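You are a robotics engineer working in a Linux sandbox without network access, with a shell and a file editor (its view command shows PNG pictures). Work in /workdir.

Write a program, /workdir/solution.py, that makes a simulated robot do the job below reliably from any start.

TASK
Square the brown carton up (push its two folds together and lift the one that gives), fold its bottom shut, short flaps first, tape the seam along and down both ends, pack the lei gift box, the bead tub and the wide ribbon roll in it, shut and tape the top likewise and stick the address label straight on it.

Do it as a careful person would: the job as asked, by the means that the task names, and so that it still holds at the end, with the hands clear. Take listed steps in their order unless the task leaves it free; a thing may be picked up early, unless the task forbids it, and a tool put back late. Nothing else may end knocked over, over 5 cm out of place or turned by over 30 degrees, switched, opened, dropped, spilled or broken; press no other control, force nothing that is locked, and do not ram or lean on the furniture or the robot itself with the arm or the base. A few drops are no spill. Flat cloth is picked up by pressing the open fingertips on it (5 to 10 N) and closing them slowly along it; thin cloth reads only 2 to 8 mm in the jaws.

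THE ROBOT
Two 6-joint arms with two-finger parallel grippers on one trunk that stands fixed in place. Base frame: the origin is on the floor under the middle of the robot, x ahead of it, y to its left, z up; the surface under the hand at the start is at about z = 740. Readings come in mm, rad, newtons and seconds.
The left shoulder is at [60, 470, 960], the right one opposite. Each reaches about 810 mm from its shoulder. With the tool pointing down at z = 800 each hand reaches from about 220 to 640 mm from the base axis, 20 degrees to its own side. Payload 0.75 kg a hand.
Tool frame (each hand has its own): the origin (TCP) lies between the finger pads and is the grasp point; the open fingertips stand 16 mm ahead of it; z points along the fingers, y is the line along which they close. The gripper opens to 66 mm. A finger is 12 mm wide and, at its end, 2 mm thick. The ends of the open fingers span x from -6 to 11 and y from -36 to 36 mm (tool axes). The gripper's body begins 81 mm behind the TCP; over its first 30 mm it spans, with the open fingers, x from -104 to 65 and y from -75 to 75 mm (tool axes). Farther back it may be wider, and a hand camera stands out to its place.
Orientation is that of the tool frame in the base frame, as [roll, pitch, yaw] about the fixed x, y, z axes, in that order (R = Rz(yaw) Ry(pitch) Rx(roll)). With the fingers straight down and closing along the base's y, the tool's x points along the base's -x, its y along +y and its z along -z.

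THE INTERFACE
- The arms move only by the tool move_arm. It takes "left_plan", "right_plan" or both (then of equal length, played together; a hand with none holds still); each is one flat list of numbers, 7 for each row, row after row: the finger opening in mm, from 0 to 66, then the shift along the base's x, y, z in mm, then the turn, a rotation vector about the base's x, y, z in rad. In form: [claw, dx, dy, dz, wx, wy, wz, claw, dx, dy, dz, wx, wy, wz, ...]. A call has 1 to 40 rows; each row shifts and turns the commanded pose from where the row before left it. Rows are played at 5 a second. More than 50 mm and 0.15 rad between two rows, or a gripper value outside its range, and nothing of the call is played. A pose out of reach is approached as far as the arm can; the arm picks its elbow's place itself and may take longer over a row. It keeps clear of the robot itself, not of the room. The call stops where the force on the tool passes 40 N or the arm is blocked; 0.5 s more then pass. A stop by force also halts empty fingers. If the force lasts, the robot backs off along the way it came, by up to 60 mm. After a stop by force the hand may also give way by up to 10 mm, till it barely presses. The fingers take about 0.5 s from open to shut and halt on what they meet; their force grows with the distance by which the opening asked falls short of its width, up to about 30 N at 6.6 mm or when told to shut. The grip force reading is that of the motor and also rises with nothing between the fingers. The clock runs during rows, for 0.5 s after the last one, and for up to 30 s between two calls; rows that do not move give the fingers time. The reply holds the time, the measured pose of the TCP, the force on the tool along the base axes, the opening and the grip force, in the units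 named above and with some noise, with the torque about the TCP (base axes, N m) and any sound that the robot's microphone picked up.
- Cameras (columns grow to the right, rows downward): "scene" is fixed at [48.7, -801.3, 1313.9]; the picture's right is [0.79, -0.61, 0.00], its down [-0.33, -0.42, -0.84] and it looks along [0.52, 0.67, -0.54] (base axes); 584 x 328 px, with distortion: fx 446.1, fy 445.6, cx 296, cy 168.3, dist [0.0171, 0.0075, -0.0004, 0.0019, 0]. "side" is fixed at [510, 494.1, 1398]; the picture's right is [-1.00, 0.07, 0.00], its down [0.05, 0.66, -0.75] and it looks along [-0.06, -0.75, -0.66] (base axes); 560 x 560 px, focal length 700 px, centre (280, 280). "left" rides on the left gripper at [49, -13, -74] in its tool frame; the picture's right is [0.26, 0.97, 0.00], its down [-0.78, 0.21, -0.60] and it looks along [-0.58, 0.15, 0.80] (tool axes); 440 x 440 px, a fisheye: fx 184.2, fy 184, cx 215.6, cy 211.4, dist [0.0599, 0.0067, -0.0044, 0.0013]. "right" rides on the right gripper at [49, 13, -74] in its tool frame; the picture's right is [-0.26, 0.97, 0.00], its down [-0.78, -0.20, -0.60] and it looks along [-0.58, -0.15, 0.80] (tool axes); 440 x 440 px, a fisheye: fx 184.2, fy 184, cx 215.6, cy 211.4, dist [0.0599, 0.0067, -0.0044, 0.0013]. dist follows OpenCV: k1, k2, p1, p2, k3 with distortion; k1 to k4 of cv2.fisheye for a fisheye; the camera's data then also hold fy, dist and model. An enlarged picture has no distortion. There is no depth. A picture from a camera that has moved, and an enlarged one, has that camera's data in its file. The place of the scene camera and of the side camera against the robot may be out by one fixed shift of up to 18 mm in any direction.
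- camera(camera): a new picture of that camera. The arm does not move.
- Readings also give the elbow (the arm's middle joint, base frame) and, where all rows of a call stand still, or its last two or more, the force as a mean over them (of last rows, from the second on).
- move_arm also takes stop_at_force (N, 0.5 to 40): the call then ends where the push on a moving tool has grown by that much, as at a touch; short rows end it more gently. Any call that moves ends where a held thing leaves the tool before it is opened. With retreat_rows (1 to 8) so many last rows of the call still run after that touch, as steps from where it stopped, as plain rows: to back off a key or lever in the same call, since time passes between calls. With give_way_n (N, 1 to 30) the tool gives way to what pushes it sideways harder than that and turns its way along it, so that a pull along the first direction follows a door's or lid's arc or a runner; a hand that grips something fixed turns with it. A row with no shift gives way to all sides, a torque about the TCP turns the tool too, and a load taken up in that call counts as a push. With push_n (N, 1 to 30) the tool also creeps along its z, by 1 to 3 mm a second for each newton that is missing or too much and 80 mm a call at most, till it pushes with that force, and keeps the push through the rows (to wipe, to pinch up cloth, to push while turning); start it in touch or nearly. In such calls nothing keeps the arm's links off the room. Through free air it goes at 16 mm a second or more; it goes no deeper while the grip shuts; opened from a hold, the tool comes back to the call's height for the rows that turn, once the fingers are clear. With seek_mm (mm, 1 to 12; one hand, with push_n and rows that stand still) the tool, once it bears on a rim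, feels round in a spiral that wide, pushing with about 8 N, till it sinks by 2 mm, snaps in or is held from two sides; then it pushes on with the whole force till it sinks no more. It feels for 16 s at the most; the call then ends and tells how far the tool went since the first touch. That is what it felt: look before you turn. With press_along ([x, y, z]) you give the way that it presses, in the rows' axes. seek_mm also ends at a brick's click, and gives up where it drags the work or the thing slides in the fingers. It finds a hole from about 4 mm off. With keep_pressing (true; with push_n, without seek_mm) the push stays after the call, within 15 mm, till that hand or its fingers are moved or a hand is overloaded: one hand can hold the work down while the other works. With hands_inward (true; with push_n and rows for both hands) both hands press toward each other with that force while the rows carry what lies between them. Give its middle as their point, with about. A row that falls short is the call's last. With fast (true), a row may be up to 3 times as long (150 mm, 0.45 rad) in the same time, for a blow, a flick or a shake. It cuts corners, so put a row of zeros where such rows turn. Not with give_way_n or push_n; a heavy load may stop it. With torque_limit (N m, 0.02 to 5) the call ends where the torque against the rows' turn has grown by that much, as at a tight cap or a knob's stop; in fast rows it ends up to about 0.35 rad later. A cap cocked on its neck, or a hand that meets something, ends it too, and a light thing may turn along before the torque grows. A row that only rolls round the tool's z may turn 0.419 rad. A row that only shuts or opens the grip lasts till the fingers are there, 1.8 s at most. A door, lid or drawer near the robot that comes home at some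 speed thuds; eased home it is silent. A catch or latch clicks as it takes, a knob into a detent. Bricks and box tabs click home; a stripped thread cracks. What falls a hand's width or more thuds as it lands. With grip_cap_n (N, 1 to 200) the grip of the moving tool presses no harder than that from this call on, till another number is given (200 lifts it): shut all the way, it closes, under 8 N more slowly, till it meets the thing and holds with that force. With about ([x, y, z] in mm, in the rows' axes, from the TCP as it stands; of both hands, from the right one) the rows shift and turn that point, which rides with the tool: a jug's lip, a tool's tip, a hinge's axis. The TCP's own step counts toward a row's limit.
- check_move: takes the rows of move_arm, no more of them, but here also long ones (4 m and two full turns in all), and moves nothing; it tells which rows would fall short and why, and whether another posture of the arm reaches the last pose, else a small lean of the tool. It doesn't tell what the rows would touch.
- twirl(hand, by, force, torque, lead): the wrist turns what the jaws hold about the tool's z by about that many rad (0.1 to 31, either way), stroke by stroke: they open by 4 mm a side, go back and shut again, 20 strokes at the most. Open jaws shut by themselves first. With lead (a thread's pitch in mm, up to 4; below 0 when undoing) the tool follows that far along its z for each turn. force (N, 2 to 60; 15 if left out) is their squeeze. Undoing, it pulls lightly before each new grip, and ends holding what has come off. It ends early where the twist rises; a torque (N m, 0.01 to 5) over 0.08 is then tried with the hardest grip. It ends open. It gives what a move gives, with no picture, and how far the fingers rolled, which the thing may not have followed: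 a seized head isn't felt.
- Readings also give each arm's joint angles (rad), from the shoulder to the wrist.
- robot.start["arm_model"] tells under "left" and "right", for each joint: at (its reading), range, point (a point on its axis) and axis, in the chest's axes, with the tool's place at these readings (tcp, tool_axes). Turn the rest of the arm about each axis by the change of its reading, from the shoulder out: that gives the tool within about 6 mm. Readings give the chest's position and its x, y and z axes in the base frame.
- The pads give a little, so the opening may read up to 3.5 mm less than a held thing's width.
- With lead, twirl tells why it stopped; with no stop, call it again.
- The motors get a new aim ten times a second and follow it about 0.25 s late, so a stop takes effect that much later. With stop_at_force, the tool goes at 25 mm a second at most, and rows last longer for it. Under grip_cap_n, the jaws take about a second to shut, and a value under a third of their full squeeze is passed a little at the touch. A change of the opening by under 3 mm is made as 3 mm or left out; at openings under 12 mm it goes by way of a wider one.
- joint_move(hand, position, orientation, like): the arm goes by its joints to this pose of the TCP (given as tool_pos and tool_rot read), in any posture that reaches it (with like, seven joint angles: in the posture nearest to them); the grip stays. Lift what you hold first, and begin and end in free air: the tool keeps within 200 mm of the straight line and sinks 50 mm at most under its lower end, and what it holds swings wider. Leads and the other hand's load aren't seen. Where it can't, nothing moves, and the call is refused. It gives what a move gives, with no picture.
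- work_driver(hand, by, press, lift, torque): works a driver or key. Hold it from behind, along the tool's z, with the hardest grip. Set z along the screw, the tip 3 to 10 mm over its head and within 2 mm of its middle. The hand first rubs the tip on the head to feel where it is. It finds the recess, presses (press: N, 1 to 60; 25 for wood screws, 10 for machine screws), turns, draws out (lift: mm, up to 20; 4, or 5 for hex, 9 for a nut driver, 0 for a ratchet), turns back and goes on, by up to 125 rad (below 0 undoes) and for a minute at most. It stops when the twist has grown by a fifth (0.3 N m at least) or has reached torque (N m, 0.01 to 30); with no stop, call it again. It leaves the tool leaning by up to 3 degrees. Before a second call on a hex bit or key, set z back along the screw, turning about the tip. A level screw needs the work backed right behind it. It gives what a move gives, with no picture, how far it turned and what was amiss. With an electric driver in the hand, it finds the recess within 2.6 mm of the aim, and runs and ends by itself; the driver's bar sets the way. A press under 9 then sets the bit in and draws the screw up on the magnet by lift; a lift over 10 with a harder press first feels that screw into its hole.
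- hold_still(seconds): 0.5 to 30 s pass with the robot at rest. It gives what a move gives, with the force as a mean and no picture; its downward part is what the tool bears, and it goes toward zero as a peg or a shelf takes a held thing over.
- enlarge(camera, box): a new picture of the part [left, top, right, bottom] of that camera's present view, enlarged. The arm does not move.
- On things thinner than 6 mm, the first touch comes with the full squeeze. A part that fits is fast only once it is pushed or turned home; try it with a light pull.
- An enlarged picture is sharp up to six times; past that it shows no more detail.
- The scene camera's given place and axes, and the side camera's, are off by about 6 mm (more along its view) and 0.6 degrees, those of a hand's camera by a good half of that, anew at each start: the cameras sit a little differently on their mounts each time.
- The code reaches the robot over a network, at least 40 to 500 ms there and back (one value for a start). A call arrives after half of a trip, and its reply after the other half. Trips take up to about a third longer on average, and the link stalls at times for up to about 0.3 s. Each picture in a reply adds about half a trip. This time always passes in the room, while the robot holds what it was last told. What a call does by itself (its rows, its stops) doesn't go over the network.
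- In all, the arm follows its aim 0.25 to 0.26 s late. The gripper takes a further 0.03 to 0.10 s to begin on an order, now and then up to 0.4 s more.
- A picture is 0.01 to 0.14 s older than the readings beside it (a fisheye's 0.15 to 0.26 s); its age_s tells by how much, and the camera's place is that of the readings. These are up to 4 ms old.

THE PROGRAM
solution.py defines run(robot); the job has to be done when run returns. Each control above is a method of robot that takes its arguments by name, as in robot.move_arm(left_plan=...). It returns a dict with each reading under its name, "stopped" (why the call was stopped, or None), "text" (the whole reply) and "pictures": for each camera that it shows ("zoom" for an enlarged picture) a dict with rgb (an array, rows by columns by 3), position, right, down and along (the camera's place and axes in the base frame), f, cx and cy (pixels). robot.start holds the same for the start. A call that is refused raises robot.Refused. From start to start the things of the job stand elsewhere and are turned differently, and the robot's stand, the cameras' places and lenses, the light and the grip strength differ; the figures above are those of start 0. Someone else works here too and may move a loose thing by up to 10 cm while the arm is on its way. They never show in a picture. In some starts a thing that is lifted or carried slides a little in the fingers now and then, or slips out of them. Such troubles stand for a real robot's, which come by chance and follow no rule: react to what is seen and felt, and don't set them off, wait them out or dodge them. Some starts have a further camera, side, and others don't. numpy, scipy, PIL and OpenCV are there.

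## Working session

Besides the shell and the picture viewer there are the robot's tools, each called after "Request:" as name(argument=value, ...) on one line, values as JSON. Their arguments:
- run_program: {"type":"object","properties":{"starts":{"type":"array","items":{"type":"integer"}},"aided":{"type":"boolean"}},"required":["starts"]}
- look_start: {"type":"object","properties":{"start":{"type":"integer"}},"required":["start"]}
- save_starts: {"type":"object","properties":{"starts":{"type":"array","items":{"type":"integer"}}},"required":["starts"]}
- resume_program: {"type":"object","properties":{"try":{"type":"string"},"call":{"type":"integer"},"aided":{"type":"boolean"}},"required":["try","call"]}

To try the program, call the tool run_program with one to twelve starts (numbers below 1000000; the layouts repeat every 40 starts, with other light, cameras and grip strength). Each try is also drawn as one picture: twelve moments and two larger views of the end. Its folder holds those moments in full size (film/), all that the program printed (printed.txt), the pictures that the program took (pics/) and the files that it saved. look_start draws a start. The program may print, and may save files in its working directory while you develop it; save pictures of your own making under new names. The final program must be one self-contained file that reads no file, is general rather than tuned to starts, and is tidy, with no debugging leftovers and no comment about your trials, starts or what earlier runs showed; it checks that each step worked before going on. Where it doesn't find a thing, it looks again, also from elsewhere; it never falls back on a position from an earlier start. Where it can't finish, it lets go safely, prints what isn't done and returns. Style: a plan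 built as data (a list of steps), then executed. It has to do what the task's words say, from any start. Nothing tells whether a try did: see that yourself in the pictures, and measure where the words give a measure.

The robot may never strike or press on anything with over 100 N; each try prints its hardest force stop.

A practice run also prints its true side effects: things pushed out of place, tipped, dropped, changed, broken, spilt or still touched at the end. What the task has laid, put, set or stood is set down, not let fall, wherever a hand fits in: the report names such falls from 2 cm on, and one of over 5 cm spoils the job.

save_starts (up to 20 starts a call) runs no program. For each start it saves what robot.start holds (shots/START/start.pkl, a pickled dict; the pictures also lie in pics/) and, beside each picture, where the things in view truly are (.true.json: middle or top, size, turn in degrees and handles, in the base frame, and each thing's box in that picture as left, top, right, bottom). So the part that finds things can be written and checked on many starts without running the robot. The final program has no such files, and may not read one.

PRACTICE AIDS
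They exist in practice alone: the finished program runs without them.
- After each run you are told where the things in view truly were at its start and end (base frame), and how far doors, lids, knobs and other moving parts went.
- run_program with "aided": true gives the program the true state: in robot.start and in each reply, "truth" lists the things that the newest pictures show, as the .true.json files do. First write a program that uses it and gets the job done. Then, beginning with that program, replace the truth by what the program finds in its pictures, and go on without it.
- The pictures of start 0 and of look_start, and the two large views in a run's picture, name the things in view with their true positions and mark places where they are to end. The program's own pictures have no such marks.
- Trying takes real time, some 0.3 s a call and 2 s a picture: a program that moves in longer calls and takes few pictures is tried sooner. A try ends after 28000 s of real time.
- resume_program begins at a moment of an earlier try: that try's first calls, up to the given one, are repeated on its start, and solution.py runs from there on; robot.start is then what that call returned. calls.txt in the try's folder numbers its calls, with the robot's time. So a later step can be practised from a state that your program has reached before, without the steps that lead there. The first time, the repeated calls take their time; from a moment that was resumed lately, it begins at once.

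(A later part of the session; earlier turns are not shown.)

```bash
cd /workdir && sed -n 401,740p src/f_job.py
```

```text
            rise += 2 if up - table <= 1.2 else -2
            arms.move(left=pin(across - 5, up + 4), speed=20)
        else:
            raise Trouble("the fingertips find no hold on the carton's lower layer")
        arms.move(left=Aim(push=corner(carton).way(0, 1, -force)), right=moved(hold, 60 * UP))
        level -= 4 * (self.eyes.on_table(corner(carton)(356, 22, 0)) < 0)
        self.room.travel(right=lift(0, 172, 50, 0 * UP))
        arms.move(right=lift(0, 172, level + 9, 0 * UP), speed=60)
        arms.move(right=[lift(0, 170, level, (-1.5, 0, -1.5)), lift(0, 142, level, (-1.5, 0, -0.5))], speed=15)
        arms.move(right=[lift(angle, 138, level) for angle in range(5, 66, 5)], speed=30, wait=30)
        note("see")
        arms.move(right=[lift(angle, 140, level, 0 * UP) for angle in range(60, 9, -10)], speed=60)
        self.let_go(left=pin(-30, 50), right=lift(10, 185, 25, 0 * UP))
        self.room.carton = carton.opened(GAPING)

    def overbend(self):
        """Hold the lower wall down from inside, and push the folds so far past square that they spring back to it."""
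        arms, carton = self.arms, self.carton
        left, lift, first = self.inside_plan(carton), self.lift_plan(carton), max(carton.angle - 9, 2)
        self.approach(left=left[1], right=lift(first, 185, 15, 0 * UP))
        arms.move(left=left[2:4], right=lift(first, 175, 0, 0 * UP), speed=50)
        arms.move(left=left[-1], speed=20)
        arms.move(right=[lift(angle, 133) for angle in np.linspace(first, 130, 16)], speed=55)
        note("see")
        arms.rest(12)
        arms.move(right=[lift(angle, 133, 0, 0 * UP) for angle in range(120, 49, -10)] + [lift(50, 185, 0, 0 * UP)],
                  speed=70)
        self.let_go(left=left[2])
        arms.move(left=[moved(aim, 0, 25) for aim in left[1::-1]], speed=100)
        note("see")
        self.room.carton = carton.opened(85)

    def square(self):
        self.eyes.find_carton()
        if self.carton.angle < 9:
            places = range(380, 521, 5), range(-360, -119, 10)
            self.bring(grid(*places, self.carton.pose.yaw), lambda carton: self.room.allow(
                710 - length(corner(carton)(28, 35, 0) - SHOULDER["left"]), "left arm"))
            self.bring(grid(*places, range(-118, -81, 4)), self.squaring_plan)
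            self.prise()
            self.eyes.find_carton()
        if 9 <= self.carton.angle < 70:
            self.overbend()
            self.eyes.find_carton()
        if self.carton.angle < 70:
            raise Trouble("the carton has not opened")

    # ------------------------------------------------------------ turning the carton

    def carry_plan(self, start, x, y, yaw, rough=False):
        grip, goal, stages = 56, vec(x, y, start.pose.yaw + wrap(yaw - start.pose.yaw), quarter(start)), [start]
        for stage in np.linspace((*start.pose.p[:2], start.pose.yaw, 0), goal, 3 if rough else 9):
            carton = standing(replace(start, angle=90), *stage)
            stages.append(replace(carton, pose=carton.pose.shifted(22 * UP)))
        stages.append(carton)
        for carton in stages[:1:-1]:
            self.keep_free(carton, *() if carton is stages[-1] else (5, 99))

        def path(hand, across, along, roll, tip):
            def on(carton, off=0, force=0):
                inward = carton.pose.way(1 if hand == "left" else -1, 0, 0)
                at = carton.wall(SHORT_FLAP[hand])(0, -CARD / 2, 0) + carton.pose.way(0, across, along) - off * inward
                R = aimed(inward, carton.pose.R[:, 2]) @ rot_z(roll) @ rot_y(tip)
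                return Aim(touching(at, R, inward), grip, force * inward, carton)
            return [on(start, 28)] + [on(carton, 0, 9) for carton in stages] + [on(stages[-1], 28)]

        options = grid((-40, -20, 0, 20, 40), range(-20, 21, 10), range(0, 360, 30), (-9, 0, 9))
        across, along, roll, tip = options
        spread = np.abs([np.sin(np.radians(roll)), np.cos(np.radians(roll))]) * grip / 2
        fits = (abs(across) + spread[0] < 64) & (abs(along) + spread[1] <= 29)
        if abs(start.angle - 90) > 9:
            fits &= spread[0] < 1
        paths, cost = {}, abs(across) / 400 + abs(along) / 100 + abs(tip) / 120
        for hand in HANDS:
            paths[hand] = self.room.choose(hand, partial(path, hand), options[:, fits], cost[fits], [])
            fits &= (across == self.room.chosen[0]) & (along == self.room.chosen[1])
        return paths

    def carry(self, spots, cost, then):
        """Clamp the carton's ends, give it a quarter turn, and set it down where then(carton) finds room."""
        def plan(*spot):
            then(standing(replace(self.carton, angle=90), *spot, quarter(self.carton)))
            self.room.least = Room.BARE
            self.carry_plan(self.carton, *spot, rough=True)

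        paths = self.carry_plan(self.carton, *self.room.best_spot(plan, spots, cost))
        self.approach(**each(paths, lambda path: path[0]))
        self.arms.move(**each(paths, lambda path: [moved(path[1], 0), path[1]]), speed=30, wait=1)
        self.arms.move(**each(paths, lambda path: path[2:-2]), speed=80, turn=30)
        note("see")
        self.arms.move(**each(paths, lambda path: [path[-2], moved(path[-2], 0), path[-1]]), speed=35)
        carton = paths["left"][-1].carton
        self.room.carton = carton.renamed() if carton.pose.R[2, 2] < -0.5 else carton

    def turning_plan(self, carton):
        self.carry_plan(carton, *carton.pose.p[:2], carton.pose.yaw, rough=True)

    def stand_on_end(self):
        self.eyes.find_carton()
        if self.carton.pose.R[2, 2] < 0.5:
            self.bring(TURNING_SPOTS, self.turning_plan)
            self.carry(WORK_SPOTS, length((WORK_SPOTS.T - WORK_SPOT) / WORK_LEEWAY), self.short_flaps_plan)
            self.eyes.find_carton()

    def turn_over(self):
        for _ in range(2):
            self.eyes.find_carton()
            if self.carton.upper == SHUT:
                self.bring(TURNING_SPOTS, self.turning_plan)
                cost = length((TURNING_SPOTS.T - (*self.carton.pose.p[:2], self.carton.pose.yaw)) / (250, 250, 80))
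                self.carry(TURNING_SPOTS, cost, lambda carton: carton.pose.R[2, 2] < -0.5 or self.turning_plan(carton))
        self.eyes.find_carton()

    # ------------------------------------------------------------ folding the flaps

    def short_flaps_plan(self, carton):
        """How the hands push the short flaps in together, their level pads keeping the limp tube square,
        and how each then straddles an end wall and pinches its flap so far down that it springs back to level."""
        def straddling(i, tilt, roll):
            R, aims = lean(bearing(carton.wall(i).R[:, 1]), tilt, roll), []
            for angle, grip, force in ((23, 66, 0), (55, 66, 0), (80, 66, 3), (105, 66, 5), (128, 56, 5), (OVERBENT, 25, 3)):
                at = carton.flap(i, angle)(0, -CARD / 2, 43)
                aims.append(Aim(placed(points(TIP[0], np.sign(roll) * grip / 2, TIP[2]), at, R), grip, -force * UP,
                                folded(carton, [i], angle + 6)))
            return aims

        stages = [(0, 52, 0, 18), (0, 52, 0, 0)] + [(a, 52, min(4, a / 8), 0) for a in np.linspace(14, 82, 6)]
        options, choose = grid(0, 0, 0, (92, 86, 80, 74), (80, 72, 64), (0, 180)), self.room.choose
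        return [{hand: choose(hand, partial(on_flap, carton, i, stages, 56), options, abs(options[3] - 86) / 60, [])
                 for hand, i in SHORT_FLAP.items()},
                {hand: choose(hand, partial(straddling, i), grid((24, 27, 30), (-90, 90)), 0, [])
                 for hand, i in SHORT_FLAP.items()}]

    def fold_short_flaps(self):
        arms = self.arms
        for step, (speed, rows, rest) in enumerate([(45, 15, 48), (35, 30, 92)]):
            paths = self.ready(self.short_flaps_plan)[step]
            if min(self.carton.upper[1::2]) > rest - 12:
                continue
            self.approach(**each(paths, lambda path: path[0]))
            arms.move(**each(paths, lambda path: path[1:5]), speed=speed)
            note("lag", *[length(arm.pose(TIP) - arm.aim.pose(TIP)) for arm in arms.arm.values()])
            if step == 0 and max(length(arm.pose(TIP) - arm.aim.pose(TIP)) for arm in arms.arm.values()) > 26:
                self.let_go(**each(paths, lambda path: path[0]))
                self.spread_flaps(min(self.carton.upper[2] / KEPT, -22))
                raise Trouble("the short flaps were caught on a long one")
            arms.move(**each(paths, lambda path: path[5:]), speed=speed, wait=rows)
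            note("see")
            arms.move(**each(paths, lambda path: [moved(aim, 0) for aim in path[-2::-1]]), speed=60)
            self.room.carton = folded(self.carton, (1, 3), rest)
        self.check_flaps((1, 3), 80)

    def bending_plan(self, hand, angle, carton, beside=()):
        """How a hand pinches its long flap, bends it to an angle, and lets it spring back."""
        def path(reach, *hold):
            first, *bent, last = (pinching(folded(carton, [i], each), i, *hold, reach)
                                  for each in (*np.linspace(carton.upper[i], angle, 8), KEPT * angle))
            return [backed(first, 65), first] + [replace(aim, grip=10) for aim in bent] + [last, backed(last, 70)]

        i = LONG_FLAP[hand]
        if hand == "right":
            options = grid(36, -10, range(0, 26, 5), (0, 180))
        else:
            options = grid((52, 58), (60, 70, 80), range(25, 86 if carton.upper[3] > 60 else 46, 5), (0, 180))
        return self.room.choose(hand, path, options, options[2] / 100, list(beside))

    def bend(self, **paths):
        arms = self.arms
        self.park(*(hand for hand in HANDS if hand not in paths))
        self.approach(**each(paths, lambda path: path[0]))
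        arms.move(**each(paths, lambda path: path[1]), speed=70)
        for hand in paths:
            self.pinch(hand)
        arms.move(**each(paths, lambda path: [replace(aim, grip=0, push=-5 * UP) for aim in path[1:-2]]),
                  speed=40, turn=25, wait=20)
        note("see")
        arms.move(**each(paths, lambda path: [moved(path[-2], 0, 0)] + path[-2:-1] * 4 + path[-1:]), speed=80)

    def spreading_plan(self, angle, carton):
        right = self.bending_plan("right", -24, carton)
        return dict(right=right, left=self.bending_plan("left", angle, carton, right))

    def spread_flaps(self, angle):
        """Bend the near long flap out a little and the far one by an angle, so that their twists on the carton cancel."""
        self.bend(**self.ready(partial(self.spreading_plan, angle)))
        self.room.carton = folded(folded(self.carton, [0], -12), [2], KEPT * angle)
        self.check_flaps([2], -90, KEPT * angle + 14)

    def fold_far_flap(self):
        """The far long flap is pinched, since a push would slide or tip the carton."""
        self.bend(left=self.ready(partial(self.bending_plan, "left", 72), self.near_flap_plan, self.taping_plan))
        self.room.carton = folded(self.carton, [2], KEPT * 72)
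        self.check_flaps([2], 30)

    def near_flap_plan(self, carton):
        """How the left hand shuts the far flap, rolled so that it leaves the right room to shut the near one."""
        room, first = self.room, min(carton.upper[0], 20)
        far = [(40, 50, 0, 18)] + [(a, 50, (a - 40) / 10, 0) for a in range(40, 91, 10)] + [(90, 50, 18, 0)]
        near = [(first, *stage) for stage in ((40, 0, 20), (5, 0, 1), (10, 0, 6), (64, 0, 6), (64, 1, 0))]
        near += [(a, 64 - a / 6, 3.5, 0) for a in np.linspace(first + 15, 90, 6)]
        lefts = grid(-45, range(0, 76, 15), (45, 60, 75), (30, GRIPPING), (30, 35, GRIPPING), range(0, 360, 20))
        rights = grid((-45, -30), 0, 0, range(20, 80, 10), range(0, 70, 10), 0)
        for _ in range(4):
            left = None
            with room.trying():
                left = room.choose("left", partial(on_flap, carton, 2, far, 0), lefts, (lefts[1] + lefts[4]) / 300, [])
                lefts = lefts[:, lefts[5] != room.chosen[5]]
                return left, room.choose("right", partial(on_flap, left[-1].carton, 0, near, 60), rights, rights[0] / 200, left[-1:])
            if not left:
                break
        raise Trouble("the hands have no room on the long flaps")

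    def fold_near_flap(self):
        """The right hand backs the carton while the left presses the far flap shut, and then folds the near one."""
        arms, (left, (over, backing, *right)) = self.arms, self.ready(self.near_flap_plan, self.taping_plan)
        self.approach(left=left[0], right=over)
        arms.move(right=backing, speed=45)
        arms.move(left=left[1:], right=[replace(backing, push=-aim.push * (1, 1, 0)) for aim in left[1:]], speed=45)
        note("lag", length(arms["left"].pose(TIP) - left[-1].pose(TIP)))
        if length(arms["left"].pose(TIP) - left[-1].pose(TIP)) > 24:
            raise Trouble("the far flap has not shut")
        arms.move(right=right, left=[replace(left[-1], push=left[-1].push - aim.push * (1, 1, 0)) for aim in right],
                  speed=45, wait=20)
        note("see")
        self.let_go(left=moved(left[-1], self.carton.pose.way(-20, 5, 80)),
                    right=moved(right[-1], self.carton.pose.way(0, -15, 75)))
        self.room.carton = folded(self.carton, (0, 2), 52)
        self.check_flaps([0], 30)

    # ------------------------------------------------------------ packing

    def holding(self, item, at, heading, tilt, offset, roll, carton=None):
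        """Aims over and round an item that stands at a place, with its length along a heading."""
        grasp = placed(vec(2, 0, 6), points(offset, 0, item.size[2] / 2 - 12), lean(0, tilt, roll))
        aim = Aim(Frame(at, rot_z(heading)) @ grasp, 66, carton=carton)
        return [moved(aim, 60 * UP), aim]

    def transfer_plan(self, hand, name, item, goal, tilts, offsets, carton=None):
        """The heading, tilt, offset and roll with which a hand can take an item and set it at a goal."""
        def path(heading, *hold):
            return (self.holding(item, item.pose.p, heading, *hold, carton)
                    + self.holding(item, goal.p, goal.yaw, *hold, carton))

        options = grid(item.pose.yaw + np.arange(0, 360, 15 if item.round else 180), tilts, offsets, (0, 180))
        self.room.choose(hand, path, options, abs(options[1]) / 200 + abs(options[2]) / 100, [], (name,), [1])
        return self.room.chosen

    def transfer(self, hand, name, goal, plan, height):
        """Take an item and let it down from a height to a goal."""
        room, arms, arm, (heading, *hold) = self.room, self.arms, self.arms[hand], plan

        def set_down(pose, height):
            place = self.holding(item, pose.p, pose.yaw, *hold)[1]
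            room.travel(**{hand: moved(place, height * UP, 0)})
            arms.settle(hand)
            arms.move(**{hand: moved(place, 12 * UP, 0)}, speed=80)
            arms.settle(hand)
            arms.move(**{hand: moved(place, 0, 0)}, speed=30)
            note("see")
            if arm.has_lost_it() or length(arm.pose.p - place.pose.p) > 12:
                raise Trouble(f"the {name} has not come to its place")
            arm.empty()
            self.put_back = None
            self.eyes.put(name, pose)
            arms.move(**{hand: [place] * 4 + [moved(place, height * UP)]})

        item = room.things[name][0]
        room.travel(**{hand: self.holding(item, item.pose.p, heading, *hold)[0]})
        item = replace(item, pose=self.eyes.confirm(name, hand))
        heading += 0 if item.round else wrap(item.pose.yaw - heading, 180)
        over, grasp = self.holding(item, item.pose.p, heading, *hold)
        arms.move(**{hand: moved(grasp, 30 * UP)}, speed=80)
        arms.settle(hand)
        arms.move(**{hand: grasp}, speed=50)
        if abs(arms.squeeze(hand, 8) - item.size[1]) > 6:
            arms.move(**{hand: [grasp] * 4 + [over]})
            raise Trouble(f"the {name} is not in the fingers")
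        in_hand, reach = grasp.pose.inverse() @ item.pose, (item.size[0] - item.size[1]) / 2
        arm.cargo, arm.holds = np.array([(*in_hand(x, 0, 0), 28) for x in (-reach, 0, reach)]), item.size[1]
        self.taken, self.put_back = name, partial(set_down, Frame(item.pose.p, rot_z(heading)), 60)
        del room.things[name]
        arms.move(**{hand: moved(over, 0, 0)}, speed=80)
        set_down(goal, height)

    def packing_plan(self, name, item, carton):
        return self.transfer_plan("right", name, item, carton.pose @ PACKED[name], range(-24, 17, 4),
                                  0 if item.round else (0, 10, 20), carton)

    def passing_plan(self, name, carton):
        """Where the right hand cannot take an item: the spot where the left sets it down for it, and how."""
        room, item = self.room, self.room.things[name][0]
        with room.trying():
            self.packing_plan(name, item, carton)
            return None
        x, y, yaw = grid(range(280, 461, 20), range(-120, 101, 20), -60 if item.round else range(-180, -29, 15))
        spots = Frame(points(x, y, TABLE_Z + item.size[2] / 2), rot_z(yaw))
        reach = (item.size[0] - item.size[1]) / 2
        balls = np.stack([np.c_[spots(along, 0, 0), np.full(len(x), 30)] for along in (-reach, 0, reach)])
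        free = np.minimum(distances(balls, room.blocks(carton, (name, "table"))), self.eyes.on_table(balls[..., :3]) - 30).min(0)
        far = np.max([length(spots.p - shoulder) for shoulder in SHOULDER.values()], 0)
        merit = np.minimum(free, 60) - far - abs(yaw + 90) / 3
        for i in [i for i in np.argsort(-merit) if free[i] > 14 and far[i] < 660][:30:2]:
            with room.trying():
                spot = Frame(spots.p[i], spots.R[i])
                self.packing_plan(name, replace(item, pose=spot), carton)
                return spot, self.transfer_plan("left", name, item, spot, range(0, 31, 10), 0, carton)
        raise Trouble(f"there is no free place to pass the {name} on")

    def pack(self, name):
        inside = lambda: np.all(abs(self.carton.pose.inverse()(self.eyes.poses[name].p))[:2] < (END, SIDE))
        if name not in self.room.things:
            with suppress(Trouble):
                self.eyes.seek(name, HANDS[int(self.eyes.poses[name].p[1] < 0)])
            if inside():
                return self.room.things.pop(name, None)
        self.set_upright(name)
        if passing := self.ready(partial(self.passing_plan, name)):
            self.park("right")
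            self.transfer("left", name, *passing, 60)
        plan = self.packing_plan(name, self.room.things[name][0], self.carton)
        self.park("left")
        self.transfer("right", name, self.carton.pose @ PACKED[name], plan, 172 - PACKED[name].p[2])
        del self.room.things[name]

    # ------------------------------------------------------------ taping

    def gun_plan(self, grips, *guns):
        """Aims over the gun's handle, and round it as the gun goes through some poses."""
        def path(along, *way):
            grasps = [Aim(gun @ Frame(GUN_GRIP + points(along, 0, 0), lean(*way)), 60) for gun in guns]
            return [moved(grasps[0], 65 * UP)] + grasps

        return self.room.choose("right", path, grips, abs(grips.T) @ (0.01, 0.2, 0.02, 0.002), None, ("gun",), [1])

    def grip_gun(self, force, grips, *later):
        """Shut the right hand on the gun's handle; gives the aims that have it there and in some later poses."""
        self.room.travel(right=self.gun_plan(grips, self.eyes.poses["gun"], *later)[0])
        grips = grips[:, grips[3] == self.room.chosen[3]]
        _, *grasps = self.gun_plan(grips, self.eyes.confirm("gun", "right"), *later)
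        self.arms.move(right=moved(grasps[0], 40 * UP), speed=60)
```

```bash
cd /workdir && sed -n 741,990p src/f_job.py; cat src/g_plan.py
```

```text
        self.arms.settle("right")
        self.arms.move(right=grasps[0], speed=60)
        if abs(self.arms.squeeze("right", force) - HANDLE_WIDTH) > 8:
            raise Trouble("the gun's handle is not in the fingers")
        note("width", self.arms["right"].width)
        return [moved(grasp, 0, 0) for grasp in grasps]

    def release_gun(self, gun):
        here = Aim(self.arms["right"].aim.pose, 60)
        self.eyes.put("gun", gun)
        self.arms.move(right=[here] * 4 + [moved(here, 70 * UP)])

    def room_for_gun(self, gun, blocks=None):
        blocks = blocks or self.room.blocks(without=("gun", "table"))
        return distances(np.c_[gun(GUN_BALLS[:, :3]), GUN_BALLS[:, 3]], blocks).min()

    def gun_way(self, start, goal):
        """As much of the gun's way over the table to a goal as the room and the wrist allow in one go."""
        for shift, turn in sorted(grid((0, 0.5, 1), (0, 0.3, 0.6, 1)).T, key=sum)[:0:-1]:
            way = [Frame(start.toward(goal, done * shift).p, start.toward(goal, done * turn).R) for done in np.linspace(0.2, 1, 5)]
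            if min(map(self.room_for_gun, way)) > min(self.room_for_gun(start), self.room_for_gun(goal), 5) - 8:
                with self.room.trying():
                    self.gun_plan(SLIDING_GRIPS, start, *way)
                    return way
        raise Trouble("the gun has no room")

    def shift_gun(self, goal, within=12):
        for _ in range(6):
            start = self.set_upright("gun")
            if length(start.p - goal.p) < within and abs(wrap(start.yaw - goal.yaw)) < 10:
                return
            self.park("left")
            way = self.gun_way(start, goal)
            self.arms.move(right=[moved(aim, 3 * UP) for aim in self.grip_gun(200, SLIDING_GRIPS, *way)], speed=60, turn=25)
            self.arms.settle("right", within=3)
            self.release_gun(way[-1])
            self.eyes.confirm("gun", "right")
        raise Trouble("the gun does not slide")

    def clear_gun(self):
        """Slide the gun to the right as far as there is room, so that a hand fits beside the carton."""
        x, home, z = self.gun_home.p
        places = [Frame((max(x, 420), y, z)) for y in range(-680, int(home) - 25, 20)]
        self.gun_place = next((place for place in places if self.room_for_gun(place) > 30), self.gun_home)
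        self.shift_gun(self.gun_place)

    def restore_gun(self):
        """Slide the gun back to where it was found, or as near to that as the carton lets it."""
        places = [self.gun_home.shifted((0, -aside, 0)) for aside in range(0, 36, 5)]
        self.shift_gun(next((place for place in places if self.room_for_gun(place, self.carton.blocks()) > 5), places[-1]))

    def take_gun(self):
        """Lift the gun with a light grip, so that it swivels nose down till its handle rests on the hand."""
        grasp, = self.grip_gun(12, TAPING_GRIPS)
        self.taken, self.put_back = "gun", partial(self.lay_gun_down, self.eyes.poses["gun"], grasp)
        del self.room.things["gun"]
        self.hold_gun(GUN_HELD)
        self.arms.move(right=moved(grasp, 190 * UP), speed=70, wait=2)
        self.arms.squeeze("right")
        self.gun_hanging = self.eyes.gun_in_hand(GUN_HELD)
        self.hold_gun(self.gun_hanging)

    def hold_gun(self, in_hand):
        right, self.gun_in_hand = self.arms["right"], in_hand
        right.contact, right.load, right.load_at = in_hand(ROLLER), GUN_WEIGHT, in_hand(GUN_ROLL)
        right.cargo, right.holds = np.column_stack([in_hand(GUN_BALLS[:, :3]), GUN_BALLS[:, 3]]), HANDLE_WIDTH

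    def lay_gun_down(self, gun, grasp):
        """Let the gun down nose first, so that it swivels back to level in the fingers."""
        self.room.travel(right=moved(grasp, 190 * UP))
        self.arms.move(right=moved(grasp, 30 * UP), speed=70)
        self.arms["right"].empty()
        self.put_back = None
        self.arms.move(right=grasp, speed=30)
        self.release_gun(gun)

    def stroke(self, carton, legs):
        """The aims that have the roller over the seam, with the handle slanting the way that it goes,
        though less than asked where the arm would be stretched or come near the robot's stand.
        The hand keeps its attitude if the gun swivels, since that only brings the roller to lie flat."""
        box, upright = carton.pose, np.array([[0, 1, 0], [0, 0, -1], [-1, 0, 0]]) @ self.gun_hanging.R.T
        aims, less, self.slant_lost = [], np.arange(0, 25, 2), 0
        for x, z, slant, push in legs:
            at, R = (x, 0, z) + self.felt + self.lead, rot_y(np.sign(slant) * less - slant) @ upright
            poses, i = box @ placed(self.gun_in_hand(ROLLER), at, R), 0
            if abs(slant) > 45:
                q, spare = posture("right", poses)
                ease = np.minimum(spare - 28, 200 * (JOINT_RANGE[1, 1] + self.arms["right"].offset[1] - q[:, 1]) - 12)
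                i = np.minimum(ease, distances(arm_balls("right", q, HANDLE_WIDTH), PLATFORM[:1]).min(1)).clip(max=0).argmax()
            self.slant_lost = max(self.slant_lost, less[i] * (1 if slant > 0 else 2.5))
            aims.append(Aim(Frame(poses.p[i], poses.R[i]), 0, box.way(push[0], 0, push[1])))
        return aims

    def taping_plan(self, carton):
        """Make sure that the gun can run over a carton, and give the left hand's holds."""
        self.gun_hanging, self.felt, self.lead = GUN_HELD, np.zeros(3), np.zeros(3)
        self.hold_gun(GUN_HELD)
        try:
            aims = self.stroke(carton, [TAPE_ON] + [legs[-1] for legs in TAPE_START + TAPE_TOP + TAPE_END] + [TAPE_OFF])
            self.room.allow(12 - self.slant_lost * 1.2, "gun")
            self.room.choose("right", lambda _: aims, grid(0), 0, [], ("carton", "gun"), [1])
            return [self.press_top(carton, *part) for part in TAPE_RUN]
        finally:
            self.arms["right"].empty()

    def roll(self, strokes, hold):
        """Follow strokes of the roller. What it misses along a push tells where the carton is; what it misses
        where it is free to go is made up for by aiming beyond. A stroke that has left the seam is made again."""
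        def lifted(x, z, slant, push):
            return (*(x, z) - 6 * unit(push), slant, FREE)

        right, box = self.arms["right"], self.carton.pose.inverse()
        for stroke in strokes:
            x, z, _, push = end = stroke[-1]
            pressed = np.abs((push[0], 0, push[1])) > 4
            again = [lifted(*end), lifted(*self.rolled[:3], push), self.rolled, end] if pressed.any() else [end]
            for legs in [stroke] + [again] * 3:
                aims = self.stroke(self.carton, legs)
                self.arms.move(right=aims, left=[countering(hold, aim) for aim in aims], speed=55, turn=28, wait=1)
                self.hold_gun(self.eyes.gun_in_hand(self.gun_in_hand))
                miss = (x, 0, z) + self.felt - box(right.pose(right.contact))
                note("roll", vec(x, z), miss, self.lead, self.felt)
                if length(right.contact - self.gun_hanging(ROLLER)) > (50 if x > -END else 85):
                    raise Trouble("the gun has slid in the fingers")
                if length(miss * pressed) > 16 or length(right.aim.pose.p - right.pose.p) > 40:
                    raise Trouble("the roller is not on the carton")
                lag = box.way(right.aim.pose(right.contact) - right.pose(right.contact))
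                self.lead = np.clip(self.lead + 0.7 * (lag - self.lead) * ~pressed, -14, 14)
                self.felt = self.felt - miss * pressed * (1, 0, 0.5)
                if abs(miss[1]) < 7 and (pressed.any() or length(miss) < 7):
                    break
            self.rolled = end

    def press_top(self, carton, grip, places, strokes):
        """Left-hand aims over and on the carton's top, as near its middle as the gun's strokes allow."""
        box, beside = carton.pose, self.stroke(carton, sum(strokes, []))

        def path(x, y, heading, tilt, roll):
            aim = Aim(touching(box(x, y, TOP), lean(box.yaw + heading, tilt, roll), -UP), grip, -18 * UP,
                      replace(carton, upper=SHUT))
            return [moved(aim, 65 * UP if grip else 38 * UP)] + [countering(aim, stroke) for stroke in beside]

        options = grid(range(-85, -24, 10), places, range(-20, 21, 10) if grip else range(-75, 1, 15),
                       range(20, GRIPPING + 1, 10), range(0, 360, 180 if grip else 20))
        x, y, heading = options[:3]
        cost = abs(heading) * grip / 6600 + (y - x) / 100
        return self.room.choose("left", path, options, cost, [beside[0]] + beside)[:2]

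    def tape(self):
        """Run tape up one end, along the seam and down the other, while the left hand holds the carton."""
        self.shift_gun(self.gun_place, 30)
        if self.carton.upper == SHUT and self.eyes.sees_tape():
            return
        holds = self.ready(self.taping_plan)
        self.take_gun()
        self.room.travel(right=self.stroke(self.carton, [TAPE_ON])[0])
        for (grip, _, strokes), (over, on) in zip(TAPE_RUN, holds):
            self.approach(left=over)
            self.arms.move(left=[replace(on, push=on.push * grip / 200), on], speed=50)
            self.room.carton = on.carton
            self.roll(strokes, on)
            note("see")
            self.let_go(left=over)
        self.park("left")
        self.arms.move(right=self.stroke(self.carton, [TAPE_OFF]), speed=55, turn=28)
        self.put_back()
        if not self.eyes.sees_tape():
            raise Trouble("the tape has a gap")

    # ------------------------------------------------------------ labelling

    def label_plan(self, carton):
        """How the left hand takes the label by the end that stands out, and how it swings it down about its other end."""
        def pinch(frame, grip, way):
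            return Aim(frame @ placed(TIP, vec(LABEL[0] / 2 - LABEL_FREE, 0, 0), lean(*way)), grip, carton=carton)

        def taking(*way):
            aims = [pinch(self.eyes.poses["label"] @ Frame((x, 0, z)), grip, way)
                    for x, z, grip in ((-45, 40, 66), (-40, 8, 26), (0, 0, 26))]
            return aims + [moved(aims[-1], (-110, 0, z), 0) for z in (50, 100)]

        def laying(tilt):
            droop = np.radians(84 - 0.7 * tilt)
            stages = [(LABEL_FREE * (1 - np.cos(part * droop)), LABEL_FREE * np.sin(part * droop) + gap, 0)
                      for part, gap in ((1, 40), (1, 10), (0.85, 0), (0.45, 0), (0, 7))]
            stages += [(0, 7, 10), (-12, 8, 10), (-40, 14, 10), (-70, 60, 10)]
            return [pinch(carton.pose @ LABELLED @ Frame(points(x, 0, z)), grip, (turn, tilt, roll)) for x, z, grip in stages]

        ways, tilts = grid(range(-35, 36, 5), range(55, 71, 3), (90, -90)), grid(range(43, 68, 3))
        take = self.room.choose("left", taking, ways, (abs(ways[0]) + abs(ways[1] - 64)) / 12, [], ("label",))
        turn, _, roll = self.room.chosen
        return take, self.room.choose("left", laying, tilts, abs(tilts[0] - 64) / 12, [])

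    def take_label(self):
        arms, left = self.arms, self.arms["left"]
        if left.holds:
            return
        self.room.travel(right=PARKED["right"], left=self.ready(self.label_plan)[0][0])
        self.eyes.confirm("label", "left")
        (over, before, pinch, *away), self.label_way = self.label_plan(self.carton)
        self.room.travel(left=over)
        for aim, speed in ((before, 80), (pinch, 40)):
            arms.move(left=aim, speed=speed)
            arms.settle("left")
        light = self.eyes.feeder_light()
        arms.squeeze("left")
        arms.move(left=away, speed=40)
        note("light", 100 * light, 100 * self.eyes.feeder_light())
        if self.eyes.feeder_light() > 0.85 * light:
            raise Trouble("the label is still on its backing")
        hanging = left.aim.pose(TIP) + self.eyes.poses["label"].way((35, 65), 0, (-15, -50))
        left.cargo, left.holds = np.c_[left.aim.pose.inverse()(hanging), (35, 35)], 0.1

    def lay_label(self):
        """Lay the label on free end first; the right hand holds it down while the left lets go."""
        arms, way = self.arms, self.label_way
        if not arms["left"].holds:
            return
        self.room.travel(right=PARKED["right"], left=way[0])
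        arms.move(left=way[1])
        arms.settle("left")
        arms.move(left=way[2:5], speed=30, wait=1)
        note("see")
        over, *pressing, off = self.dabbing_plan(0)
        self.room.travel(right=over)
        arms.move(right=pressing[:-1], speed=50)
        arms["left"].empty()
        arms.move(left=way[5:6] * 5 + way[6:], speed=30)
        arms.move(right=[pressing[-1], off], speed=50)

    def dabbing_plan(self, *places):
        def path(tilt, roll):
            aims = [Aim(self.carton.pose @ LABELLED @ touching(vec(x, 0, 0), lean(180, tilt, roll), -UP), 44, -6 * UP)
                    for x in places]
            dabs = [[moved(aim, 15 * UP), moved(aim, 0), aim, aim, aim, moved(aim, 15 * UP)] for aim in aims]
            return [moved(aims[0], 40 * UP), *sum(dabs, []), moved(aims[-1], 40 * UP)]

        return self.room.choose("right", path, grid((10, 20, 30), (0, 180)))

    def press_label(self):
        over, *dabs = self.dabbing_plan(45, 20, -22, -46)
        self.room.travel(right=over)
        self.arms.move(right=dabs, speed=50)
        self.park("left")
        if not self.eyes.sees_label(self.carton.pose @ LABELLED):
            raise Trouble("the label does not lie straight")
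from f_job import *

# ---------------------------------------------------------------- the plan

TRIES = 8
PLAN = [
    ("find the things", Job.survey),
    ("make room beside the carton", Job.clear_gun),
    ("square the carton up", Job.square),
    ("stand it bottom up", Job.stand_on_end),
    ("fold the bottom's short flaps", Job.fold_short_flaps),
    ("fold the bottom's far long flap", Job.fold_far_flap),
    ("fold the bottom's near long flap", Job.fold_near_flap),
    ("tape the bottom", Job.tape),
    ("turn the carton over", Job.turn_over),
    ("bend the long flaps out of the way", Job.spread_flaps, -88),
    ("pack the lei gift box", Job.pack, "gift box"),
    ("pack the ribbon roll", Job.pack, "ribbon roll"),
    ("pack the bead tub", Job.pack, "bead tub"),
    ("fold the top's short flaps", Job.fold_short_flaps),
    ("fold the top's far long flap", Job.fold_far_flap),
    ("fold the top's near long flap", Job.fold_near_flap),
    ("tape the top", Job.tape),
    ("take the label off its backing", Job.take_label),
    ("lay it on the carton", Job.lay_label),
    ("press it on", Job.press_label),
    ("put the tape gun back", Job.restore_gun),
    ("take the hands away", Job.park, *HANDS),
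]


def attempt(job, name, action, *arguments):
    """Try a step till its checks pass; after a failure the hands let go and it begins with a new look."""
    failures = (Trouble, job.arms.robot.Refused)
    for failed in range(TRIES):
        try:
            if failed:
                job.recover()
            action(job, *arguments)
            return True
        except failures as trouble:
            note("trouble", trouble)
            print(f"{name}: {trouble}")
    for finish in (job.recover, partial(job.park, *HANDS)):
        with suppress(*failures):
            finish()
    return False


def run(robot):
    job = Job(robot)
    for number, step in enumerate(PLAN):
        if not attempt(job, *step):
            print("Not done: " + "; ".join(name for name, *_ in PLAN[number:]))
            return
```

```bash
cd /workdir && cat dev/main.py tmp/full.py build.py dry.sh; cat tmp/t14.py tmp/t15.py tmp/t16.py tmp/t17.py; df -h /workdir | tail -1; ls runs | tail -14
```

```text
"""runs the real plan with logging and checkpoints"""
import os
os.environ.setdefault('OPENBLAS_NUM_THREADS','1')
import sys,pickle,builtins,warnings,time,copy,traceback; sys.path.insert(0,'/workdir/src'); warnings.simplefilter('ignore')
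from g_plan import *
import g_plan,b_arm
from PIL import Image
np.set_printoptions(precision=1,suppress=True,linewidth=200); cv2.setNumThreads(1)
G=type('G',(),dict(see=False,echo=False,job=None))
def I(v): return '('+','.join('%.0f'%(round(x)+0.) for x in np.ravel(v))+')'
def log(*a):
    with open('log.txt','a') as f: print(G.rb.n,*a,file=f)
    if G.echo: print(*a)
class Spy:
    def __init__(s,robot,n=0): s.rb=robot; s.start=robot.start; s.n=n; s.Refused=robot.Refused; s.T={}; s.r=robot.start; s.fresh=True
    def __getattr__(s,name):
        if name.startswith('__'): raise AttributeError(name)
        def f(**k):
            s.n+=1; r=getattr(s.rb,name)(**k)
            if 'truth' in r and r.get('pictures'):
                if s.fresh: s.T={}
                s.T.update({t['name']:t for t in r['truth']}); s.fresh=False
            if 'left_tool_pos' in r and not r.get('pictures'):
                s.r=r; s.fresh=True
                with open('track.pkl','ab') as fh: pickle.dump((s.n,name,{k:v for k,v in r.items() if k not in('truth','text')},{h:(a.aim.pose,a.aim.push,a.aim.grip,a.offset,a.command,a.contact) for h,a in G.job.arms.arm.items()}),fh)
            if re.search('thud|crack',str(r.get('heard'))): log('SOUND',r['heard'])
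            if r.get('stopped'): log('STOP',r['stopped'][:110])
            return r
        return f
NAMES={'gift box':'lei gift box','bead tub':'bead tub','ribbon roll':'wide ribbon roll','label':'address label','gun':'red tape gun'}
def flaps(T): return ' '.join(e[0].upper()+I([T.get(f'brown carton {w} {e} flap',{}).get('now',999) for w in ws]).replace('999','?') for e,ws in(('bottom',('front','right','back','left')),('top',('back','right','front','left'))))
def cerr(c,T):
    f=T.get('brown carton'); w=[T.get(f'brown carton {n} wall') for n in('left','right')]
    return ('err'+I([*min((c.wall(i).p-f['centre'] for i in(0,2)),key=length),wrap(c.pose.yaw-f['yaw'],180)]) if f else '')+' a'+I([x['now'] for x in w if x][:1])+' '+flaps(T)
def proj(c,P):
    Q=np.asarray(P,float)-c['position']; return vec(c['cx'],c['cy'])+c['f']*vec(Q@c['right'],Q@c['down'])/(Q@c['along'])
def zoom(cam,P,half):
    c=G.cams[cam]; u,v=proj(c,P); h=c['f']*half/length(P-c['position']); W,H={'scene':(584,328),'side':(560,560)}[cam]; w=h*W/H; u=np.clip(u,w,W-w); v=np.clip(v,h,H-h)
    r=G.rb.enlarge(camera=cam,box=[max(0,int(u-w)),max(0,int(v-h)),min(W,int(u+w)),min(H,int(v+h))]); Image.fromarray(r['pictures']['zoom']['rgb']).save(f'p{G.rb.n:04d}.png')
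def hook(kind,*a):
    T=G.rb.T; j=G.job
    if kind=='fit':
        views,model,q=a; out=[]
        for v,m in list(zip(views,silhouettes(views,*model)))[-3:]:
            im=v.rgb.copy(); im[cv2.dilate(m,np.ones((3,3)))>m]=(0,255,0); out.append(im)
        Image.fromarray(np.hstack(out)).save(f'f{G.rb.n:04d}.jpg',quality=88)
        pickle.dump(dict(views=[{k:x for k,x in v.__dict__.items() if k!='rgb'} for v in views],T=T,carton=j.carton,poses=j.eyes.poses),open(f'f{G.rb.n:04d}.pkl','wb'))
    elif kind=='locate':
        t=T.get(NAMES.get(a[0])); (a[1].R[2,2]>.5 or a[2]>.6) and log(' ',a[0],I(a[1].p[:2]),I(a[1].yaw)+I(10*a[1].R[2])*int(a[1].R[2,2]<.5),'q%.2f'%a[2],t and 'err'+I([*(a[1].p-t['centre']),wrap(a[1].yaw-t['yaw'],90)*(len(SHAPES[a[0]].yaws)>1),t['tilt']]))
    elif kind=='carton':
        c,q=a; e=cerr(c,T)
        log(' ',sys._getframe(3).f_code.co_name[:4],I([*c.pose.p[:2],c.pose.yaw]),'a%.0f'%c.angle,I(c.upper),'q%.2f'%q,e)
    elif kind=='gun':
        t=T.get('red tape gun'); P=j.arms['right'].pose@a[0]; log('   held',I(a[0](ROLLER)),'q%.2f'%a[1],t and 'err'+I(P.p-t['centre'])+I(P(-94.5,-17,0)-t['handles'][0]))
    elif kind=='see':
        if G.see:
            zoom('side' if 'side' in G.cams else 'scene',j.carton.pose.p+30*UP,230 if 'side' in G.cams else 190); log('   see',cerr(j.carton,G.rb.T))
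    elif kind=='trouble':
        log('TROUBLE',a[0],[f'{f.name}:{f.lineno}' for f in traceback.extract_tb(a[0].__traceback__)[1:]],getattr(j.room,'margins','') if 'room' in str(a[0]) else ''); G.troubles+=1
        if G.cams and j.carton: zoom('side' if 'side' in G.cams else 'scene',j.carton.pose.p+30*UP,260)
        if G.troubles>G.patience: raise KeyboardInterrupt
    else: log('  ',kind,*[I(x) if isinstance(x,np.ndarray) else round(x,1) if isinstance(x,float) else x for x in a])
b_arm.HOOK[0]=hook; g_plan.print=lambda *a:0
_init=View.__init__
def init(s,*a): _init(s,*a); s.n=G.rb.n if G.job else 0
View.__init__=init
_choose,_spot=Room.choose,Room.best_spot
def choose(s,hand,*a,**k):
    o=_choose(s,hand,*a,**k)
    if not G.spot and s.margins.min()<2: log('   tight',sys._getframe(1).f_code.co_name,hand,I(s.chosen),o[0].flip,I(s.margins))
    return o
def spot(s,plan,*a):
    G.spot=True; t=time.process_time(); why={}
    def p(*x):
        try: plan(*x)
        except Trouble as e:
            f=[f for f in traceback.extract_tb(e.__traceback__) if 'f_job' in f.filename][-1]; why.setdefault(f'{f.name}:{f.lineno}'+(str(e)[4:6]+str(s.margins.argmin()) if 'arm' in str(e) else ''),[]).append((-round(s.strain),I(x))); raise
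    try:
        try: o=_spot(s,p,*a)
        except Trouble: log({k:(len(v),max(v)) for k,v in why.items()}); raise
        s.strain=0; plan(*o); log('   spot',sys._getframe(1).f_code.co_name,I(o),'s%.1f %.0fs'%(s.strain,time.process_time()-t)); return o
    finally: G.spot=False
_way=Room.way
def way(s,hand,aim,others):
    for w,a in(('from',s.arms[hand].aim),('to',aim)):
        b=s.balls(hand,replace(a,grip=aim.grip)); b[:,3]=np.minimum(b[:,3],10); D={n:distances(b,k)+b[:,3] for n,k in dict(s.things,carton=s.carton.blocks() if s.carton else []).items() if k and n not in('table','robot','unseen')}
        D={n:(round(d.min()),int(d.argmin())) for n,d in D.items() if d.min()<17}
        if D: log('   near',w,hand,[f.name for f in traceback.extract_stack() if 'f_job' in f.filename][-2:],D)
    try: return _way(s,hand,aim,others)
    except Trouble:
        for a in(s.arms[hand].aim,aim):
            b=s.balls(hand,replace(a,grip=aim.grip)); D={n:distances(b,k) for n,k in dict(s.things,carton=s.carton.blocks() if s.carton else []).items() if k}; D['arm']=distances(b,PLATFORM[1:],others)
            log('   noway',hand,I(a.pose.p),I(np.degrees(posture(hand,a.pose,a.flip)[0])),{n:(round(d.min()),int(d.argmin())) for n,d in D.items() if d.min()<15})
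        raise
Room.way=way
Room.choose,Room.best_spot,G.spot=choose,spot,False
def save(k):
    j=G.job; rb=j.arms.robot; j.arms.robot=None; pickle.dump((k,j,G.cams),open(f'ck_{rb.n}.pkl','wb')); j.arms.robot=rb
def go(robot,frm=None,until=99,see=False,patience=6,job=None,first=0):
    G.see,G.patience,G.troubles=see,patience,0
    if frm:
        k,job,G.cams=pickle.load(open(f'/workdir/runs/{frm[0]}/ck_{frm[1]}.pkl','rb')); G.rb=job.arms.robot=Spy(robot,frm[1]); job.__dict__.setdefault('gun_place',job.eyes.poses['gun']); first=first or k
    else:
        G.rb=Spy(robot); job=job or Job(G.rb); job.arms.robot=G.rb
        G.cams={c:{k:v for k,v in p.items() if k!='rgb'} for c,p in robot.start.get('pictures',{}).items() if c in('side','scene')}
    G.job=job
    try:
        for k in range(first,min(until,len(PLAN))):
            log('==',k,PLAN[k][0],'t%.0f'%G.rb.r['time'],time.strftime('%H:%M'))
            if not attempt(job,*PLAN[k]): log('GAVE UP'); return
            save(k+1)
        log('END t%.0f'%G.rb.r['time'],time.strftime('%H:%M'))
    except KeyboardInterrupt: log('ABORT')
    except Exception: log('CRASH',[f"{f.name}:{f.lineno}" for f in traceback.extract_tb(sys.exc_info()[2])],repr(sys.exc_info()[1]))
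def ctx(robot,frm):
    G.see,G.patience,G.troubles=True,0,0
    G.k,job,G.cams=pickle.load(open(f'/workdir/runs/{frm[0]}/ck_{frm[1]}.pkl','rb')); G.rb=job.arms.robot=Spy(robot,frm[1]); job.__dict__.setdefault('gun_place',job.eyes.poses['gun']); G.job=job
    return job
def guarded(f):
    def g(robot):
        try: f(robot)
        except BaseException: log('CRASH',[f"{f.name}:{f.lineno}" for f in traceback.extract_tb(sys.exc_info()[2])],repr(sys.exc_info()[1]))
    return g
import sys; sys.path.insert(0,'/workdir/dev')
import main
def run(robot): main.go(robot, see=True, until=99, patience=7)
"""src/*.py -> one file"""
import re,sys,glob
HEAD='''"""Erects, tapes, packs, closes and labels a carton with two arms.

The hand cameras calibrate the arms and find the things. PLAN, at the end, lists the steps;
each of them looks first, checks its result, and is begun anew if it has not worked.
Lengths are in mm, forces in N, and angles in degrees unless they are a joint's.
"""
import re
from contextlib import contextmanager, suppress
from dataclasses import dataclass, field, replace
from functools import cache, partial

import cv2
import numpy as np
from scipy.spatial.distance import cdist
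from scipy.spatial.transform import Rotation
'''
parts=[]
for f in sorted(glob.glob('/workdir/src/?_*.py')):
    L=[l for l in open(f).read().split('\n') if not re.match(r'(from|import) ',l) and 'note(' not in l]
    parts.append('\n'.join(L).strip('\n'))
s=re.sub(r'\n{4,}','\n\n\n',HEAD+'\n'+'\n\n\n'.join(parts)+'\n')
compile(s,'s','exec'); open(sys.argv[1] if len(sys.argv)>1 else '/workdir/solution.py','w').write(s); print(s.count('\n'),'lines')
#!/bin/bash
python3 dev/dry.py "$@" | sed 's/pin -*0.0 -2.0 5 5.0 3.0; //;s/bend [^;]*; //g;s/roll [^;]*; //g;s/spot bring ([^)]*,0) [^;]*; //g' | if [ -z "$TIGHT" ]; then sed 's/tight [^;]*; //g'; else cat; fi | cut -c1-2500
import sys; sys.path.insert(0,'/workdir/tmp')
from t12 import *
ALL=pickle.load(open('/workdir/tmp/tapings.pkl','rb'))
def ang(s,h):
    d=s['P'].way(h-vec(8,0,2)); return np.degrees(np.arctan2(-d[2],abs(d[0]))), d[1]
for t in sorted(ALL,key=lambda t:t['F']):
    if t['run'][:3]!='122': continue
    o=[t['run'][9:],t['n'],'F%.0f'%t['F'],I(t['h0'])]
    for key in((125,30),(-125,40)):
        S=[s for s in t['S'] if s['at']==key]
        if S:
            s=S[0]; p=t['S'][t['S'].index(s)-1] if False else [x for x in t['S'] if x['n']<s['n']][-1]
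            o+=['| el%.0f lat%.0f'%ang(s,t['h0']),'pry%d sw%d'%(s['held'][1]-t['h0'][1],(s['h']-s['r'])-(p['h']-p['r'])),'w%.1f'%s['w'],'F'+I(s['F'])]
    print(*o)
import sys,glob; sys.path.insert(0,'/workdir/dev')
from main import *
b_arm.HOOK[0]=lambda *a:0
def jviews(run,call):
    """views rebuilt from the jpg with the outline painted out"""
    d=pickle.load(open(f'/workdir/runs/{run}/f{call:04d}.pkl','rb')); im=np.array(Image.open(f'/workdir/runs/{run}/f{call:04d}.jpg')); V=[]
    r,g,b=np.moveaxis(im.astype(int),-1,0); m=cv2.dilate(np.uint8((g-r>25)&(g-b>45)),np.ones((5,5))); im=cv2.inpaint(im,m,2,cv2.INPAINT_TELEA)
    for k,x in enumerate(d['views'][-3:]):
        v=View.__new__(View); v.__dict__.update(x); v.rgb=im[:,440*k:440*k+440].copy(); V.append(v)
    return V,d
def lastck(run):
    f=max(glob.glob(f'/workdir/runs/{run}/ck_*.pkl'),key=lambda f:int(f.split('_')[-1][:-4])); return pickle.load(open(f,'rb'))[1]
if __name__=='__main__':
    j=lastck('122_start16'); V,d=jviews('122_start16',558); print(j.eyes.white)
    for v,pts in zip(V,([(280,125),(285,150),(270,180),(200,90),(180,160),(215,190),(330,230),(350,100),(120,60)],[(230,190),(200,190),(170,170),(200,100),(60,150),(320,110)])):
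        t,l=j.eyes.tint(v); L=j.eyes.likeness(v,'brown')
        for x,y in pts: print((x,y),v.rgb[y,x],'hue %.0f depth %.3f light %.2f like %.1f'%(np.degrees(np.angle(t[y,x])),abs(t[y,x]),l[y,x],L[y,x]))
import sys,glob; sys.path.insert(0,'/workdir/dev')
from trk import *
for s in (26,29,14,17):
    o=[]
    for f in sorted(glob.glob(f'runs/122_start{s}/ck_*.pkl'),key=lambda f:int(f.split('_')[-1][:-4]))[1::3]:
        k,j,_=pickle.load(open(f,'rb')); o.append(f"{k}:"+''.join(I(1000*j.arms[h].trim[:5]) for h in HANDS))
    print(s,*o)
# hold-still errors (free air) before and after 'left' stops
for d in sorted(glob.glob('runs/122_*')):
    T=list(track(os.path.basename(d))); E=lambda t,h:(lambda a:(setattr(a,'offset',t[3][h][3]),a.pose.p-t[3][h][0].p)[1])(Arm(h,t[2]))
    holds=[t for t in T if t[1]=='hold_still']; o=[]
    for t in T:
        m=re.search(r'\((\w+) hand\): the held',str(t[2].get('stopped')))
        if m:
            h=m[1]; b=[x for x in holds if x[0]<t[0]][-1]; a=[x for x in holds if x[0]>t[0]][0]; o.append(f'{t[0]}{h[0]} '+I(E(b,h))+I(E(a,h)))
    print(d[-2:],*o,'| rms',I([np.sqrt(np.mean([length(E(t,h))**2 for t in holds[22:]])) for h in HANDS]),'max',I([np.max([length(E(t,h)) for t in holds[22:] if not np.any(t[3][h][1]) and length(t[3][h][5])<50]) for h in HANDS]))
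import sys,glob; sys.path.insert(0,'/workdir/dev')
from main import *
b_arm.HOOK[0]=lambda *a:0; G.spot=True
def ck(run,step):
    for f in glob.glob(f'/workdir/runs/{run}/ck_*.pkl'):
        k,j,_=pickle.load(open(f,'rb'))
        if k==step: return j
if __name__=='__main__':
  for s in (24,14,17,18,26):
    j=ck(f'122_start{s}',10); G.job=j; c=j.carton; print(s,I([*c.pose.p[:2],c.pose.yaw]),I(c.upper))
    for name in PACKED:
        item=j.room.things[name][0]; goal=c.pose@PACKED[name]
        item=replace(item,pose=Frame((330,-20,item.pose.p[2]),rot_z(-50)))
        j.room.things.pop('tray',None)
        try: h,*hold=j.packing_plan(name,item,c)
        except Trouble as e: print('  ',name,e,j.room.margins); continue
        aim=j.holding(item,goal.p,goal.yaw,*hold,c)[1]; b=j.room.balls('right',aim)
        D=np.array([distances(b,[k]) for k in c.blocks()[:8]]); D[:,b[:,3]<6]=99
        print('  ',name,I(hold),I(j.room.margins),[(('w0','w1','w2','w3','f0','f1','f2','f3')[i],round(D[i].min()),I(aim.pose.inverse()(b[D[i].argmin(),:3]))) for i in np.argsort(D.min(1))[:3]])
/dev/vda        252G  4.0G   78G   5% /
121_start7
121_start9
122_start14
122_start16
122_start17
122_start18
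122_start19
122_start21
122_start22
122_start23
122_start24
122_start26
122_start28
122_start29
```

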